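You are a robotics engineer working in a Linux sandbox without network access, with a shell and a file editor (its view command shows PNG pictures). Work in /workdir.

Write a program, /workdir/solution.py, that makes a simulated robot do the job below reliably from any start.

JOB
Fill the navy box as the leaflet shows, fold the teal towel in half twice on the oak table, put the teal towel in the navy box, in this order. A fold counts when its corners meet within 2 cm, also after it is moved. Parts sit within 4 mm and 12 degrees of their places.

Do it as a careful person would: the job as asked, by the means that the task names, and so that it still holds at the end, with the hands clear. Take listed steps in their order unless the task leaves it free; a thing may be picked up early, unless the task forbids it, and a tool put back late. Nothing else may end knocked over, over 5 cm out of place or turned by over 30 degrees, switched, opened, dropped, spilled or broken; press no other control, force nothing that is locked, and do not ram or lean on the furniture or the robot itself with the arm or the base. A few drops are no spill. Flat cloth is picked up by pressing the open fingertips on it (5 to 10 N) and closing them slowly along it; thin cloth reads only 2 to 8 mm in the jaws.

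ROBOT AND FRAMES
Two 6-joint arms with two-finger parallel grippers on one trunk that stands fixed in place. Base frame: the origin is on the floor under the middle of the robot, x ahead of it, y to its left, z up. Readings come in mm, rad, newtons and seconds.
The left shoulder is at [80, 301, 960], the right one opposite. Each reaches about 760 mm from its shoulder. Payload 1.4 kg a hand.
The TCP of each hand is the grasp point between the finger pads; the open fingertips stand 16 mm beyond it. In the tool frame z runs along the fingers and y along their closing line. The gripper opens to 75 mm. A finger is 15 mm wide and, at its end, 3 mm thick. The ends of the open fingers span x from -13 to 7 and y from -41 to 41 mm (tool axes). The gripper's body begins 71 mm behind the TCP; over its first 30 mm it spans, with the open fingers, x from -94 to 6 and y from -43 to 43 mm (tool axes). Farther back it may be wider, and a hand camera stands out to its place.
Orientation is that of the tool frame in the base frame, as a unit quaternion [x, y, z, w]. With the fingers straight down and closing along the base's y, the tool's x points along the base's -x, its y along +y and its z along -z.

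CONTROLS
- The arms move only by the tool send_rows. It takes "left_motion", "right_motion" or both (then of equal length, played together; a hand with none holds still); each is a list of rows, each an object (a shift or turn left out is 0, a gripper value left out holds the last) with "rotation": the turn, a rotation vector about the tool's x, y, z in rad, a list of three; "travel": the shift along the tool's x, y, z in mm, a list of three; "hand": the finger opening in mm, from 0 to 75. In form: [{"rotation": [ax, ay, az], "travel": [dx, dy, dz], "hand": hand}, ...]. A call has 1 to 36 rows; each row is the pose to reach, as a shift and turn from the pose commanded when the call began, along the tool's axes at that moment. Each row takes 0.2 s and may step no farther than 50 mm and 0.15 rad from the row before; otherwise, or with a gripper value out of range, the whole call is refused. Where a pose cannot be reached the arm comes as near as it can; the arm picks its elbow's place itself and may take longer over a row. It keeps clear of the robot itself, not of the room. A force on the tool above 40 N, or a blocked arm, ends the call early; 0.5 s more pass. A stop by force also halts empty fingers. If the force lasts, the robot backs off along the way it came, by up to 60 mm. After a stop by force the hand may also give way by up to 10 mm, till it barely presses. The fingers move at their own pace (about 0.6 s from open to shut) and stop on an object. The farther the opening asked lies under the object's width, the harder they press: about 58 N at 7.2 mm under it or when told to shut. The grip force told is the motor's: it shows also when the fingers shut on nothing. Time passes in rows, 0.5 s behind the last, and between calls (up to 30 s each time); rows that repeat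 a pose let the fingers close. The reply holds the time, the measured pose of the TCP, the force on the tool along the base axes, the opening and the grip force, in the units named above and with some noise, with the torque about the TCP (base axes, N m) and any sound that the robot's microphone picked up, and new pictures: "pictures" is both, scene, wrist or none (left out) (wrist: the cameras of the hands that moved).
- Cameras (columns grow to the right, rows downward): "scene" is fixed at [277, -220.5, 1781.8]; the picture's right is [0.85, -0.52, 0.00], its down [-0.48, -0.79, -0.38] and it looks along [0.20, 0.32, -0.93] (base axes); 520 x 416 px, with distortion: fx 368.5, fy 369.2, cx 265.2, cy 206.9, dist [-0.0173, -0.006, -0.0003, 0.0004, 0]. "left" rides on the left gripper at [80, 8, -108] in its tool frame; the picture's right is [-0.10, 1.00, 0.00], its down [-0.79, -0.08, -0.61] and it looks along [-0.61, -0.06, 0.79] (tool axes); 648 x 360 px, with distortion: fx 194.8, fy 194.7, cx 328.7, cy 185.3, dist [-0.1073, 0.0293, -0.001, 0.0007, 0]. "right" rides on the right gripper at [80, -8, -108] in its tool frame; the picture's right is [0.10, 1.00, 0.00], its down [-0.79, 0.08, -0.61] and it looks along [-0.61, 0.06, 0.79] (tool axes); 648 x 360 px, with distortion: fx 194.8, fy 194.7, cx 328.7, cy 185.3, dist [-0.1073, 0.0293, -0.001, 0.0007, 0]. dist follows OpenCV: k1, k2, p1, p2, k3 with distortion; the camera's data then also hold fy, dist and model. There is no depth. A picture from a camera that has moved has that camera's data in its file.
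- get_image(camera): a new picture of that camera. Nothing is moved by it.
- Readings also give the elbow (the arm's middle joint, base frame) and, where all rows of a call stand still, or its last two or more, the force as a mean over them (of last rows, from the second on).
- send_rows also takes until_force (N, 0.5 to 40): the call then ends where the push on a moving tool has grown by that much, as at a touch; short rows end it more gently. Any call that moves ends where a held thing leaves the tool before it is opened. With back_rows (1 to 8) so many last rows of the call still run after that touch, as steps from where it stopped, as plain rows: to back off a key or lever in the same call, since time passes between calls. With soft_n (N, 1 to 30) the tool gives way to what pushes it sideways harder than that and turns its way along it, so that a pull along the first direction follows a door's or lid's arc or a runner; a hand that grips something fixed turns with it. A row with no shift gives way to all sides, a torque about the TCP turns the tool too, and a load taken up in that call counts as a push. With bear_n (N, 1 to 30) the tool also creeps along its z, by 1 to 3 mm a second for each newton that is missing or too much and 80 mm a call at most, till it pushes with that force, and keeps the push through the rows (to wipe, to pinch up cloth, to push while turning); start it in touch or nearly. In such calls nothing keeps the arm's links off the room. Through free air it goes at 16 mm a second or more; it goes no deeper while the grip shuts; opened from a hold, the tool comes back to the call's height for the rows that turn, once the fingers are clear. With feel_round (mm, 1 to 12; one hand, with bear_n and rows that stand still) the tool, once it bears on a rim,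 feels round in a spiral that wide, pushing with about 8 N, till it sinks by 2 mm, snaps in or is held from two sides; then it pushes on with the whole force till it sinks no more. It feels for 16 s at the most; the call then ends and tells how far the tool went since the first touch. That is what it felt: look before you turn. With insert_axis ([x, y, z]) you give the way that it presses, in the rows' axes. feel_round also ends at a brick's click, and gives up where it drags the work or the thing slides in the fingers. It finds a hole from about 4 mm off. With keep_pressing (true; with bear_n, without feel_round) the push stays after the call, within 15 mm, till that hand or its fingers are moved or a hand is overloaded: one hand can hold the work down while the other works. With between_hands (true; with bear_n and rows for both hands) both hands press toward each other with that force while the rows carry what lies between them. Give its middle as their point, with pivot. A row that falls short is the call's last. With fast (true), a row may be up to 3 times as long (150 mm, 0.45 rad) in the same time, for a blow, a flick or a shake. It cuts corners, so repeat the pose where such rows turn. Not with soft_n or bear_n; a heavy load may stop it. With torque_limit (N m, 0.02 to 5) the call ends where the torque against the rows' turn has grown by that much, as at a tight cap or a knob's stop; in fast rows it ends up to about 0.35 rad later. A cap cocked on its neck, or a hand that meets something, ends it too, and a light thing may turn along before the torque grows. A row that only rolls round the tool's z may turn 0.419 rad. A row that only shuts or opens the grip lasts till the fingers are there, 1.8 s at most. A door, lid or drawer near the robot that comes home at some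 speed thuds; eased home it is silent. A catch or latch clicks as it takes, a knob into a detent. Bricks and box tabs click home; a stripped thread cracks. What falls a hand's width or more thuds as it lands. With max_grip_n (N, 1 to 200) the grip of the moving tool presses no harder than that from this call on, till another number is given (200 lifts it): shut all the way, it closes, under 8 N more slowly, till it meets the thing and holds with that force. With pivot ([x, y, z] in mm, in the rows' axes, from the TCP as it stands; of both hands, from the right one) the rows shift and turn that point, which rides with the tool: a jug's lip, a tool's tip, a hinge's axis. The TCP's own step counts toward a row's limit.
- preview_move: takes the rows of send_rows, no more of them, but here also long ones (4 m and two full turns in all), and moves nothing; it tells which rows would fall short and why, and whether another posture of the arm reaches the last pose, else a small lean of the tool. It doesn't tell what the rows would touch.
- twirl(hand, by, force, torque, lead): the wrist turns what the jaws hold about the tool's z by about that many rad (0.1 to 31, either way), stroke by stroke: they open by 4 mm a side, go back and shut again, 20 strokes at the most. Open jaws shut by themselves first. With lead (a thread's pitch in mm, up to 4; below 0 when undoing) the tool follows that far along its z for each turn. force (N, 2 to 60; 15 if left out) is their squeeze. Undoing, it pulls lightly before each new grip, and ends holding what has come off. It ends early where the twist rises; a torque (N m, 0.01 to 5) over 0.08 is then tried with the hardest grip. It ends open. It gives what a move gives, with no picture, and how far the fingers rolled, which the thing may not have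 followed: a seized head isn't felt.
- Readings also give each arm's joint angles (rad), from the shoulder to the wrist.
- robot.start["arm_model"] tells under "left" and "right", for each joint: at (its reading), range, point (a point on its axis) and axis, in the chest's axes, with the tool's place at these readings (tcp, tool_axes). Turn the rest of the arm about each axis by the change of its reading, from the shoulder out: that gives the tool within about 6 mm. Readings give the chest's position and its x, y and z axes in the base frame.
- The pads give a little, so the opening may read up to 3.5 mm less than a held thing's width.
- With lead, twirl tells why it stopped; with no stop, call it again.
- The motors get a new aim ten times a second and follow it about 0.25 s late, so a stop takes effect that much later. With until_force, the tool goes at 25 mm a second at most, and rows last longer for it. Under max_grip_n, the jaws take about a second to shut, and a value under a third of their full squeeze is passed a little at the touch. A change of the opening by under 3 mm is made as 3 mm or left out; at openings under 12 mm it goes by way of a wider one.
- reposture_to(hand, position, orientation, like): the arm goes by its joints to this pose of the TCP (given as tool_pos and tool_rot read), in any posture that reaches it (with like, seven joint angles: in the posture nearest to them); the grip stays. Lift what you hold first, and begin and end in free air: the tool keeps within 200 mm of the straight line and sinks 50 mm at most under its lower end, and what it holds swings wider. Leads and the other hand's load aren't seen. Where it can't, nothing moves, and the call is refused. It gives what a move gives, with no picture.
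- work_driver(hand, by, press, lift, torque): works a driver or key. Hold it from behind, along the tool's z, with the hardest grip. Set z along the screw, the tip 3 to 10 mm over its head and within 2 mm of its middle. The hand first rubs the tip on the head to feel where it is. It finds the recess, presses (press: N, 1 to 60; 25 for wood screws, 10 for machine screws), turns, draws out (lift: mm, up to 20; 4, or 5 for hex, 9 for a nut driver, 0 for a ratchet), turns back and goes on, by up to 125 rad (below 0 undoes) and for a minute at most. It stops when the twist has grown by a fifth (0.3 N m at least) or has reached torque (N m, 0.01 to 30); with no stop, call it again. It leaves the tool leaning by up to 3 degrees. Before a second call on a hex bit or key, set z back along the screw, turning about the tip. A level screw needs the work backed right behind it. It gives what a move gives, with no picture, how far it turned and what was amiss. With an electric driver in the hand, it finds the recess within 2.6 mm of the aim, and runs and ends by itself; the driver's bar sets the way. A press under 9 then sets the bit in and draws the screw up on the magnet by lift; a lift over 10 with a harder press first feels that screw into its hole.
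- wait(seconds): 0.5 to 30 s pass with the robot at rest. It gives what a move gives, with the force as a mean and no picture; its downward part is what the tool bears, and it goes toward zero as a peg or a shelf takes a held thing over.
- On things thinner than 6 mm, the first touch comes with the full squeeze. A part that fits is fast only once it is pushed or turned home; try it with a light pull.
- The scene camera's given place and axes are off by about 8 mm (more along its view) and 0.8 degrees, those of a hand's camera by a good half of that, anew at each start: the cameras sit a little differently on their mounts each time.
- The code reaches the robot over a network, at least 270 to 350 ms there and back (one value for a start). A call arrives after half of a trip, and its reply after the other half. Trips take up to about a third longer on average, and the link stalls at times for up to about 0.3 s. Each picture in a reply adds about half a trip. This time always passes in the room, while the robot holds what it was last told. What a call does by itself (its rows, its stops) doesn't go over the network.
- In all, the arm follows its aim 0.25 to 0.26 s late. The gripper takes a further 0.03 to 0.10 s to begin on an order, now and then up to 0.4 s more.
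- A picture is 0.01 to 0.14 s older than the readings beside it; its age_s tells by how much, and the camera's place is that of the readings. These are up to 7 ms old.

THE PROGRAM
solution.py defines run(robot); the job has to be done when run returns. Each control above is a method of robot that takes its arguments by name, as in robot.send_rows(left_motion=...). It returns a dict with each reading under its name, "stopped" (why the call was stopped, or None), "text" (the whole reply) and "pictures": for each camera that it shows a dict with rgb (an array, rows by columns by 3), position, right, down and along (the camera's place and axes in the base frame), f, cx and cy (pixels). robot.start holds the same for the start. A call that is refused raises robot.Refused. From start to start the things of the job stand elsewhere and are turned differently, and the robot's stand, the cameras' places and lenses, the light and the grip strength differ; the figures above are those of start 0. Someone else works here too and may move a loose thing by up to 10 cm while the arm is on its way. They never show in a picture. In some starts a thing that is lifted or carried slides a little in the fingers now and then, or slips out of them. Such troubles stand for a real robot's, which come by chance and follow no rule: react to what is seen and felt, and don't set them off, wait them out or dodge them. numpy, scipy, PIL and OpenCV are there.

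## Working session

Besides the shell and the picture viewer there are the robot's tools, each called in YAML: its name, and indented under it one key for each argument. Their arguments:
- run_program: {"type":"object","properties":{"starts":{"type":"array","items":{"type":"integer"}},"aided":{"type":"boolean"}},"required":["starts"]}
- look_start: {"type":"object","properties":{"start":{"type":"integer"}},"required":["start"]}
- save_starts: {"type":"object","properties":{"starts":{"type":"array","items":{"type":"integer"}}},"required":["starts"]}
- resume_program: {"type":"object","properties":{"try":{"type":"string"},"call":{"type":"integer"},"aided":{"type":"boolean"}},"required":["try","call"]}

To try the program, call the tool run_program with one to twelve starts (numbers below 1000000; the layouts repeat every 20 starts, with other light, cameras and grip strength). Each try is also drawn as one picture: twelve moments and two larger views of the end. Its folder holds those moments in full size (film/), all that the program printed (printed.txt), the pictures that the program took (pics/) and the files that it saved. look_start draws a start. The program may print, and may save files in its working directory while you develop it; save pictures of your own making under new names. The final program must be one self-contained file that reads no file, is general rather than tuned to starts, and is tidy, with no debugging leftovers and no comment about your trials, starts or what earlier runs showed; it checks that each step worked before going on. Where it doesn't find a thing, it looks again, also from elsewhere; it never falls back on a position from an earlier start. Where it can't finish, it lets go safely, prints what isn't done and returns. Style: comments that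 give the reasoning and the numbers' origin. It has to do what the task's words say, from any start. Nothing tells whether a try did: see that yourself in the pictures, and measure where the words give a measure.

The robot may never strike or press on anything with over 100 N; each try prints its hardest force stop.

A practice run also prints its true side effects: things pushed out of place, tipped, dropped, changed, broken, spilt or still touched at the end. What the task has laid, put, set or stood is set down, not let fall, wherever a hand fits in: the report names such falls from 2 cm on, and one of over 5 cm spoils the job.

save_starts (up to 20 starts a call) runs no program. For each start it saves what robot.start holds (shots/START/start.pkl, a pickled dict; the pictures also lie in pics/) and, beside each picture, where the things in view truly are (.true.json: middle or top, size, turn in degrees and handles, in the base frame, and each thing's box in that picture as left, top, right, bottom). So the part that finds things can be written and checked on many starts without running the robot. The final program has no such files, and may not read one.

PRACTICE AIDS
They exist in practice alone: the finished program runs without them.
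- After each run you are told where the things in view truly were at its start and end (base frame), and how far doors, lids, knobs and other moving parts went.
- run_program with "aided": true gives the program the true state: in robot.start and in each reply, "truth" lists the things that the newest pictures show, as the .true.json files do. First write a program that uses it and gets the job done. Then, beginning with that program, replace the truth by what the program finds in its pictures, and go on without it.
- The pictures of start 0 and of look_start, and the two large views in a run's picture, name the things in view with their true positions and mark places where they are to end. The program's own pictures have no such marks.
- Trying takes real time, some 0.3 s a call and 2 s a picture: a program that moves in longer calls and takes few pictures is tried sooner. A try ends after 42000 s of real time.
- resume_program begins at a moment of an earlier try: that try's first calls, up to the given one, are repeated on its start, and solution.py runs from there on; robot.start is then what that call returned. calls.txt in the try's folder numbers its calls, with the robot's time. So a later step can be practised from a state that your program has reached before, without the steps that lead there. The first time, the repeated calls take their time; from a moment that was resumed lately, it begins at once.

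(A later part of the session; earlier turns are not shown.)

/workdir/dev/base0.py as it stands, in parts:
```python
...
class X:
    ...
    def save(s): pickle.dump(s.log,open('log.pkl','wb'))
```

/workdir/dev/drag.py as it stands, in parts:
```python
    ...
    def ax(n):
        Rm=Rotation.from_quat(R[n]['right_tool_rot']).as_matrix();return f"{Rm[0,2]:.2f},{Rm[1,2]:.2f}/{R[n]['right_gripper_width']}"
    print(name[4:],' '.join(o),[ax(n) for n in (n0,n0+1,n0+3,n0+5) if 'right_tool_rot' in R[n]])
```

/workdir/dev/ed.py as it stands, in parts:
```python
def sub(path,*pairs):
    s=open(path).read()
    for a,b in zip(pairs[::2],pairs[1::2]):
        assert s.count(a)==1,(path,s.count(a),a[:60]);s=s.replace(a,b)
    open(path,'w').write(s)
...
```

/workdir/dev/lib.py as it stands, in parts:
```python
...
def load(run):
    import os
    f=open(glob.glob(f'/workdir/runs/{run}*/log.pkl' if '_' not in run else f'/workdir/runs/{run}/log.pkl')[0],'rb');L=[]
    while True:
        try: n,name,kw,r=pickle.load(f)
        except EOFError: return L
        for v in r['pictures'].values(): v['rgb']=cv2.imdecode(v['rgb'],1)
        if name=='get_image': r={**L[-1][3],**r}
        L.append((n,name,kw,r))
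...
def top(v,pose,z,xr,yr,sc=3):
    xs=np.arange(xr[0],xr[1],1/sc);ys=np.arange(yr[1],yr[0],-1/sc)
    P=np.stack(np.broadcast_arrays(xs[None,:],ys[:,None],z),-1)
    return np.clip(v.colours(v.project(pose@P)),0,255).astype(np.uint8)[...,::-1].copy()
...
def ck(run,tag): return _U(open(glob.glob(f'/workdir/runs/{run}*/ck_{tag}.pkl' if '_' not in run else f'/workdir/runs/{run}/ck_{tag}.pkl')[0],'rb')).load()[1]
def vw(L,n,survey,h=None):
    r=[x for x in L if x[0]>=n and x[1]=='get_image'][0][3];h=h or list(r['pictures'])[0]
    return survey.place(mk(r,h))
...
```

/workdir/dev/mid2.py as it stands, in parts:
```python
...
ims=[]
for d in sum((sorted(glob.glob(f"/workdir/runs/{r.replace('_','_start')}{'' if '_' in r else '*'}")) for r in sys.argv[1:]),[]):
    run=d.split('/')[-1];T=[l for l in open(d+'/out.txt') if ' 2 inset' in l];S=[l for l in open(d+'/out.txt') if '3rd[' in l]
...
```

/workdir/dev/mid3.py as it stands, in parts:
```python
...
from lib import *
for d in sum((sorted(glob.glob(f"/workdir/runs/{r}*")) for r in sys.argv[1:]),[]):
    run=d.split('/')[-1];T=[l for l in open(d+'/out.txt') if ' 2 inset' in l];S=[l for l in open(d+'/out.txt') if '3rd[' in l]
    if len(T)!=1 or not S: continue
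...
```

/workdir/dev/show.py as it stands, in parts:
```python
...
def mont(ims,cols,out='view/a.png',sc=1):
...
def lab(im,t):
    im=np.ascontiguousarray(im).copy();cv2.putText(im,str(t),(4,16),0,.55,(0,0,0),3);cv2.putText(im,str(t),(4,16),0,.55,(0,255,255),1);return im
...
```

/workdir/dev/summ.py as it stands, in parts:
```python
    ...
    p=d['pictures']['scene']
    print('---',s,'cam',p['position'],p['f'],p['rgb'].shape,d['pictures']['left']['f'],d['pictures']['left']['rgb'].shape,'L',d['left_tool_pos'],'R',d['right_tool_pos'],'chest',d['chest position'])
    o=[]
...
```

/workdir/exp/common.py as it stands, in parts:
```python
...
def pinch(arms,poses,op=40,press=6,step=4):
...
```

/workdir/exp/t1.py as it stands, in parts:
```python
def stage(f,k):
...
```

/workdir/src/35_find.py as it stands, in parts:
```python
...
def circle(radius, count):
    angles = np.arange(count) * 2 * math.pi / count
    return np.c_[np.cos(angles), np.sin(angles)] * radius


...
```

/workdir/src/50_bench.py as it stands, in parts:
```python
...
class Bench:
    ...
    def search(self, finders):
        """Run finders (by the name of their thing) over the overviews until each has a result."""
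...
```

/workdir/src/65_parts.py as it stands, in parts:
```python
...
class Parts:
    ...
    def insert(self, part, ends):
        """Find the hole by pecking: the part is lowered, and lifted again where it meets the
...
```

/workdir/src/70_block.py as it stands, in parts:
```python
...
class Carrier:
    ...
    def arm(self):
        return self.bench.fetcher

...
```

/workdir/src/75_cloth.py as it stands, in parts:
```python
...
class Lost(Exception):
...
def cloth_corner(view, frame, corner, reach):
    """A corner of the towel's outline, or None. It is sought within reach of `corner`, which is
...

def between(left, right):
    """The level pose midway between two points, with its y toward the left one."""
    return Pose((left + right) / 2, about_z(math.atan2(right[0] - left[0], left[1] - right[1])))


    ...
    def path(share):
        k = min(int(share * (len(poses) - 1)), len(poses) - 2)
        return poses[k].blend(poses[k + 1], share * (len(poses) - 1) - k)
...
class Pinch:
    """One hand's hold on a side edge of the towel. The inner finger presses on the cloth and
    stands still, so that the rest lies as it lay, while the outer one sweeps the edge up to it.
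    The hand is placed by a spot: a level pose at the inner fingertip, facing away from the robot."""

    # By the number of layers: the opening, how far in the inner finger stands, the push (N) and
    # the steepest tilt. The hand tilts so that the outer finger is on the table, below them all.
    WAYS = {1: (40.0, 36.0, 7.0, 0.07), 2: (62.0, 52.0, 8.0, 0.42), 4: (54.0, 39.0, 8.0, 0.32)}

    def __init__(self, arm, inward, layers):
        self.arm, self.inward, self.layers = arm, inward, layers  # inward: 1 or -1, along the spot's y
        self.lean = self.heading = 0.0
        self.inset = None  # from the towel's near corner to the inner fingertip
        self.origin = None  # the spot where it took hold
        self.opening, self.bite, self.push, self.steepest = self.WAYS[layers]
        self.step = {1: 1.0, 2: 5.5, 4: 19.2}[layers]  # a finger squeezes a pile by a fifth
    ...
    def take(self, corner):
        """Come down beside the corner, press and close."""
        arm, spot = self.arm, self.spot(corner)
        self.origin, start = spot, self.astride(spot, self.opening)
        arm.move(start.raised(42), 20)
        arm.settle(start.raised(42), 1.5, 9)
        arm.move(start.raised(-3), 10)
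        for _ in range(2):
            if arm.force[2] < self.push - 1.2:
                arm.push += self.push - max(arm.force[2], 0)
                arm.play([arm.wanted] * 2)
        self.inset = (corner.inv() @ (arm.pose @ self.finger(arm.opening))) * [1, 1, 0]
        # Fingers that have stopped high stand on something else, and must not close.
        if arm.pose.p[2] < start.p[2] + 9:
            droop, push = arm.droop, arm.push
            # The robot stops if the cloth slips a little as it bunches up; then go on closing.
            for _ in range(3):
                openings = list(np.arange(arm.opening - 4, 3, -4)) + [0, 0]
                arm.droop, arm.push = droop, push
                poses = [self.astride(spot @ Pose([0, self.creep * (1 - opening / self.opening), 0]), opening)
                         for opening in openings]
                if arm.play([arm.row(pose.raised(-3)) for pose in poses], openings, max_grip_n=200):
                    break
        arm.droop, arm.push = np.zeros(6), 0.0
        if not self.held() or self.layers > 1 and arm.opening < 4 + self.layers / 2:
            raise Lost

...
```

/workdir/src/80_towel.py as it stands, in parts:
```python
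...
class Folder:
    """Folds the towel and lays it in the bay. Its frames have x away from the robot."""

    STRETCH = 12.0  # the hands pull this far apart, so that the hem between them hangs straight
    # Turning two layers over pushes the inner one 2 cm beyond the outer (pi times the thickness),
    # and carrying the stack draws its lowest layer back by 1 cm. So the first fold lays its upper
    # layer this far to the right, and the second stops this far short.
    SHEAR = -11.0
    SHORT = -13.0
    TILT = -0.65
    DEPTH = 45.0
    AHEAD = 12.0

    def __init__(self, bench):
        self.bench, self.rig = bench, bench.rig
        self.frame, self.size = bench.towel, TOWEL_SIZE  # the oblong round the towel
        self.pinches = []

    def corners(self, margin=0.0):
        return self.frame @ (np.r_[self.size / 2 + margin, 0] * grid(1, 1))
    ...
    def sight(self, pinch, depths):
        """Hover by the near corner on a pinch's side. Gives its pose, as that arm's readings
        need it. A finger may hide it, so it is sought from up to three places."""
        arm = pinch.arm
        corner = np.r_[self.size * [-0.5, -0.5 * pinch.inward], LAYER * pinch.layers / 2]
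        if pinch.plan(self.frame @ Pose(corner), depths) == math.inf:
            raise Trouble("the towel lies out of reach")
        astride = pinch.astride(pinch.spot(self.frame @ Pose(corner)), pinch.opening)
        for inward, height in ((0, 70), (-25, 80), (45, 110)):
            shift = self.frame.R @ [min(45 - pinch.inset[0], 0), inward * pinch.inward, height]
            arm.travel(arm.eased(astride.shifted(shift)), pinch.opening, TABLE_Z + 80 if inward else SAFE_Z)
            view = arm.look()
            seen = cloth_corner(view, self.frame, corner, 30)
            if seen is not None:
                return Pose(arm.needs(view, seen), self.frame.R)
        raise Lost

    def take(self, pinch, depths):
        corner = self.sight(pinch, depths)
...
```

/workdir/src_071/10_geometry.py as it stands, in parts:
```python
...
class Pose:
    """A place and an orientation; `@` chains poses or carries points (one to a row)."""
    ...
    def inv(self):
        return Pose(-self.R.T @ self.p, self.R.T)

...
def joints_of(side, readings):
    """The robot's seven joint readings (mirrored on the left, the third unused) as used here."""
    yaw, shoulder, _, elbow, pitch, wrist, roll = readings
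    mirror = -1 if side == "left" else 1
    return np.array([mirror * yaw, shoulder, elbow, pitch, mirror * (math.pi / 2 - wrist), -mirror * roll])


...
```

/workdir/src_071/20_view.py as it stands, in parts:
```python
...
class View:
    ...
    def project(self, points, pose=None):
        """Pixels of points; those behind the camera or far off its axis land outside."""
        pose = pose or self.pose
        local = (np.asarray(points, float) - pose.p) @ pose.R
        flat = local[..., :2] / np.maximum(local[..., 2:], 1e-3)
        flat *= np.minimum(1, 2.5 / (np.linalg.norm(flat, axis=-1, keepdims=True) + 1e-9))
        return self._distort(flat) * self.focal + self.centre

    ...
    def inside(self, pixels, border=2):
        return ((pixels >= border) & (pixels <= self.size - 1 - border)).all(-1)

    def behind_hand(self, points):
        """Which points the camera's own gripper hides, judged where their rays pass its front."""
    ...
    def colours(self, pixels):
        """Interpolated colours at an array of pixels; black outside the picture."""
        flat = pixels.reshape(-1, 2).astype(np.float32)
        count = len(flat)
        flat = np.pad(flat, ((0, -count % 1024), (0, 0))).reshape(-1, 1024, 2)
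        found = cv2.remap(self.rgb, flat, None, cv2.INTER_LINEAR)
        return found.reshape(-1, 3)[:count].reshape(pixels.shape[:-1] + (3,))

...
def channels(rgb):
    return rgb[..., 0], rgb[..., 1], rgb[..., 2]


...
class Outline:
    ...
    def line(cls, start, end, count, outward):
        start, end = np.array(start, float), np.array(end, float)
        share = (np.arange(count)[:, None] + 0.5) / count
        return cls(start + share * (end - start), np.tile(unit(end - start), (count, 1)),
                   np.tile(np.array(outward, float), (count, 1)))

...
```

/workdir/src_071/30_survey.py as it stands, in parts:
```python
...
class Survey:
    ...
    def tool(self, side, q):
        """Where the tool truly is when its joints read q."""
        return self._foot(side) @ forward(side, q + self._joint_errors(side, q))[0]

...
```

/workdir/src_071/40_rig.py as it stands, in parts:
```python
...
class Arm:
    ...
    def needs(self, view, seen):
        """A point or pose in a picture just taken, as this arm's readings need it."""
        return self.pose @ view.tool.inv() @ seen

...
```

```bash
cd /workdir; cat > dev/bend.py <<'E'
"""rectified sighting picture before the first bend pinch; marks: corner seen, outer and inner fingertip at contact"""
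from lib import *
ims=[]
for d in sum((sorted(glob.glob(f"/workdir/runs/{r.replace('_','_start')}{'' if '_' in r else '*'}")) for r in sys.argv[1:]),[]):
    run=d.split('/')[-1];T=[l for l in open(d+'/out.txt') if ' 4 inset' in l];S=[l for l in open(d+'/out.txt') if '3rd[' in l]
    if not T: continue
    n0=int(T[0][1:].split()[0]);L=load(run)
    try: f=ck(run,'f2')
    except Exception: f=ck(run,'t2')
    sv=f.rig.survey
    n=[x[0] for x in L if x[0]<n0 and x[1]=='get_image'][-1];v=vw(L,n,sv)
    c=np.r_[f.size*-0.5,12];seen=cloth_corner(v,f.frame,c,30);fr=Pose(seen*[1,1,0],f.frame.R)
    sc=1.6;im=top(v,fr,752,(-25,150),(-40,70),sc).astype(np.float32);im=np.clip(im*125/im.mean(),0,255).astype(np.uint8)
    def P(p): return int((p[0]+25)*sc),int((70-p[1])*sc)
    cv2.line(im,P((-25,0)),P((150,0)),(0,255,255),1);cv2.circle(im,P((0,0)),2,(0,0,255),-1)
    rs=[x[3] for x in L if n<x[0]<=n0 and x[3]['right_gripper_width']>50];r=min(rs,key=lambda r:r['right_tool_pos'][2])
    t=sv.tool('right',joints_of('right',r['right_joint angles']));o=[]
    for s in(1,-1):
        a,b=(fr.inv()@(t@np.array([x,s*27,16.])) for x in(6,-5));cv2.line(im,P(a),P(b),(0,0,255),2);o.append(round(min(a[2],b[2])-740))
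    g=[int(re.search(r'top\[.*?,(.*?)\]',s).group(1)) for s in S]
    ims.append(lab(im,f"{run[1:3]}.{run[-2:]} z{o} {'HIGH' if len(T)>1 else g[-1]-g[0]}"))
mont(ims,4)
E
python3 dev/bend.py 084 083_68 083_66 083_64 083_70
```

```text
(no output)
```

View /workdir/view/a.png

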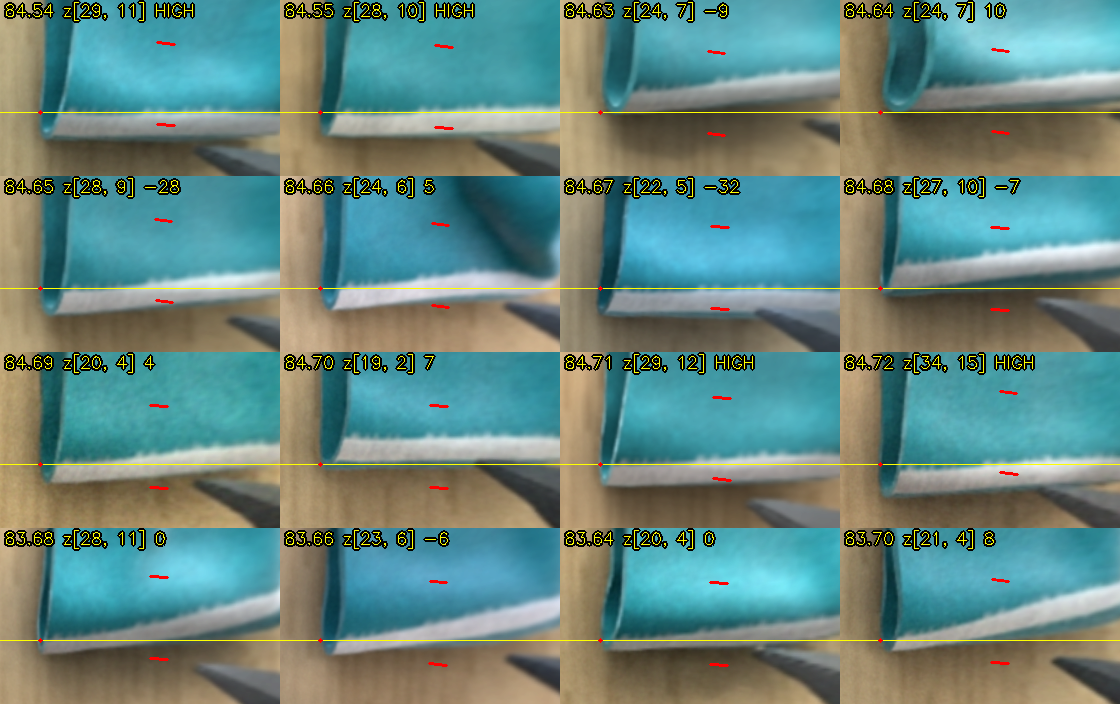

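```bash
cd /workdir && python3 - <<'E'
import sys;sys.path.insert(0,'dev')
from ed import *
sub('src/75_cloth.py','def between(left, right):','''def bend_offset(view, corner, depth):
    """How far left of its near right corner (a pose) the stack's bend runs at this depth.
    A stripe may lie right on the bend, so all that is bluer than the table beside it is cloth."""
    sideways = np.arange(25.0, -50.0, -1.0)
    points = corner @ np.array([[(x, y, 0) for y in sideways] for x in np.arange(-24, 25, 4) + depth])
    pixels = view.project(points)
    red, _, blue = channels(view.colours(pixels) + 4)
    shown = view.inside(pixels) & ~view.behind_hand(points)
    if not shown[:, -20:].any():
        return 0.0
    bare = blue / red < 1.12 * np.median((blue / red)[:, -20:][shown[:, -20:]])  # stripes: 1.3 times
    ends = [sideways[k] for line, k in enumerate((bare | ~shown).argmax(1)) if shown[line, k] and bare[line, k]]
    return float(np.median(ends)) if ends else 0.0


def between(left, right):''')
E
cat > dev/bend2.py <<'E'
"""all bend pinches: true bite, contact height, lean, skid -> shifts in the carry"""
from lib import *
rows=[];ims=[]
for d in sum((sorted(glob.glob(f"/workdir/runs/{r}*")) for r in sys.argv[1:]),[]):
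    run=d.split('/')[-1];T=[l for l in open(d+'/out.txt') if ' 4 inset' in l];S=[l for l in open(d+'/out.txt') if '3rd[' in l]
    if len(T)!=1 or len(S)!=2: continue
    n0=int(T[0][1:].split()[0]);L=load(run)
    try: f=ck(run,'f2')
    except Exception: f=ck(run,'t2')
    if f.size[1]>300: continue
    sv=f.rig.survey
    n=[x[0] for x in L if x[0]<n0 and x[1]=='get_image'][-1];v=vw(L,n,sv)
    c=np.r_[f.size*-0.5,12];seen=cloth_corner(v,f.frame,c,30);fr=Pose(seen,f.frame.R);off=bend_offset(v,fr,70)
    sk=bend_offset(v,fr,95)-bend_offset(v,fr,45)
    rs=[x[3] for x in L if n<x[0]<=n0 and x[3]['right_gripper_width']>50];r=min(rs,key=lambda r:r['right_tool_pos'][2])
    t=sv.tool('right',joints_of('right',r['right_joint angles']));a=fr.inv()@(t@np.array([6,27,16.]))
    g=np.array([[int(x) for x in re.findall(r'-?\d+',re.search(r'2nd(.*) z',s).group(1).replace('3rd',''))] for s in S])
    q=[float(x) for x in re.findall(r'-?\d+\.\d*',T[0])]
    rows.append([a[1]-off,a[2]+12,q[6],q[3]-q[1],q[2]-q[0],q[4],sk,*g[0],*(g[1]-g[0]),int(run[:3])*100+int(run.split('start')[1])])
    sc=.8;im=top(v,fr,0,(-25,150),(-40,40),sc).astype(np.float32);im=np.clip(im*125/im.mean(),0,255).astype(np.uint8)
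    cv2.line(im,(int(85*sc),int((40-off)*sc)),(int(105*sc),int((40-off)*sc)),(0,0,255),1);ims.append(im)
np.save('/tmp/bend.npy',np.array(rows));mont(ims,8);print(len(rows))
E
python3 dev/bend2.py 071 077 078 079 080 083 084; cat > dev/bend3.py <<'E'
import numpy as np;np.set_printoptions(precision=1,suppress=True,linewidth=170)
A=np.load('/tmp/bend.npy');A=A[A[:,0].argsort()]
for lo,hi in((0,32),(32,35),(35,38),(38,41),(41,44),(44,48),(48,70)):
    B=A[(A[:,0]>=lo)&(A[:,0]<hi)]
    if len(B): print(lo,hi,len(B),B[:,13:19].mean(0),B[:,13:19].std(0))
B=A[A[:,0]<46];names='bite z lean skidy skidx op skew 2x 2y 3x 3y tx ty'.split()
print(B[:,:13].mean(0),B[:,:13].std(0))
for j,nm in enumerate('2x 2y 3x 3y tx ty'.split()):
    y=B[:,13+j];sel=[];out=f'd{nm} sd{y.std():.1f}'
    for _ in range(3):
        def fit(s):
            X=np.c_[np.ones(len(B)),B[:,s]-B[:,s].mean(0)];w=np.linalg.lstsq(X,y,rcond=None)[0];return (y-X@w).std(),w
        k=min((k for k in range(13) if k not in sel),key=lambda k:fit(sel+[k])[0]);sel.append(k);out+=f' {names[k]}->{fit(sel)[0]:.1f}'
    print(out,np.round(fit(sel)[1],2).tolist())
E
python3 dev/bend3.py
```

```text
69
35 38 1 [-2. -1. -3. -3. -7.  1.] [0. 0. 0. 0. 0. 0.]
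38 41 14 [-2.7 -1.6 -8.4 -0.5 -9.6  1.3] [2.1 2.5 3.1 4.  4.3 5.5]
41 44 21 [-3.  -2.6 -7.3 -2.3 -9.  -2.7] [1.5 2.8 2.7 3.5 2.8 3.7]
44 48 21 [-2.5 -2.5 -5.8 -1.2 -7.8  0.4] [1.8 3.4 3.8 3.2 4.5 3.9]
48 70 12 [-2.7 -5.8 -7.2 -6.5 -8.5 -5. ] [ 2.3  5.1  3.9  8.7  5.1 12.4]
[42.4 21.3  0.3  5.9  6.6  8.6  2.8 -1.1  8.3  1.4  8.   3.3  0.6] [2.2 2.2 0.1 4.1 2.5 0.4 1.9 2.4 2.1 5.2 6.9 6.8 6.6]
d2x sd1.8 2x->1.5 lean->1.5 op->1.4 [-2.74, -0.34, -4.26, -0.96]
d2y sd2.8 2x->2.7 op->2.6 skidy->2.4 [-2.12, 0.35, -2.49, -0.21]
d3x sd3.4 3y->2.7 lean->2.6 ty->2.5 [-7.0, -0.46, -8.59, 0.2]
d3y sd3.7 2y->3.5 skidy->3.4 ty->3.2 [-1.4, -0.69, -0.28, 0.17]
dtx sd4.0 ty->3.7 lean->3.6 skew->3.4 [-8.84, -0.18, -10.45, -0.58]
dty sd4.7 2y->4.5 skew->4.3 2x->4.2 [-0.8, -0.89, -0.66, 0.39]
```

View /workdir/view/a.png

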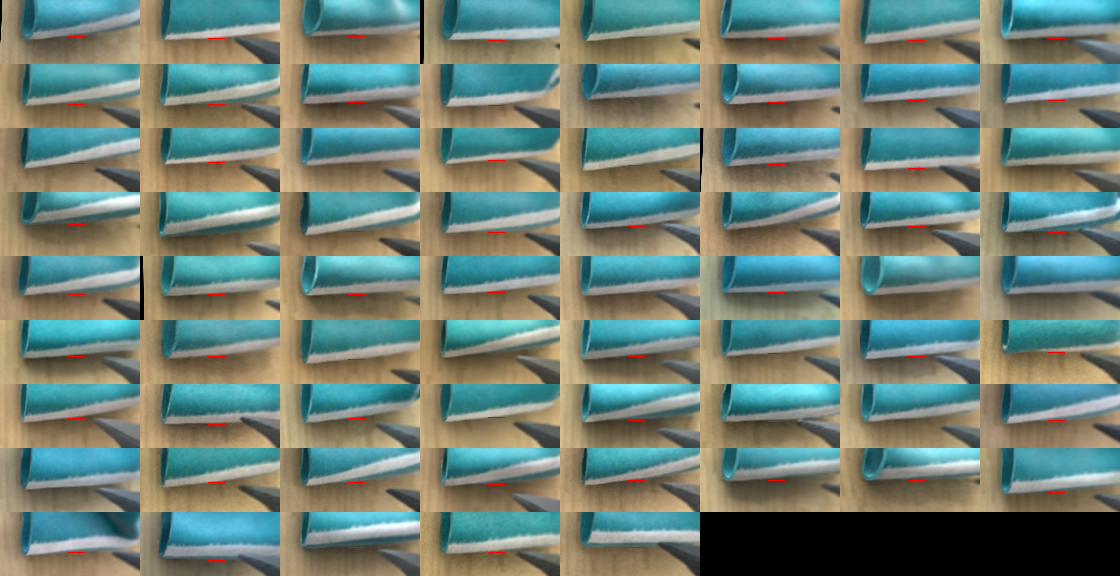

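```bash
cd /workdir && python3 - <<'E'
import sys;sys.path.insert(0,'dev')
from ed import *
sub('src/75_cloth.py','2: (62.0, 52.0, 8.0, 0.42), 4: (54.0, 39.0,','2: (57.0, 47.0, 8.0, 0.42), 4: (54.0, 43.0,','start.p[2] + 9:','start.p[2] + 8 + self.layers:')
sub('src/80_towel.py','AHEAD = 12.0','AHEAD = 8.5','SHORT = -13.0','SHORT = -7.5','''            if seen is not None:
                return Pose(arm.needs(view, seen), self.frame.R)
''','''            if seen is not None:
                if pinch.layers == 4:
                    seen += self.frame.R[:, 1] * bend_offset(view, Pose(seen, self.frame.R), pinch.inset[0])
                return Pose(arm.needs(view, seen), self.frame.R)
''')
E
cat > exp/p.py <<'E'
def body(f):
    for k in range(3):
        try: stage(f,k)
        except Lost: stage(f,k)
E
sh dev/t.sh
```

```text
2514 lines
```

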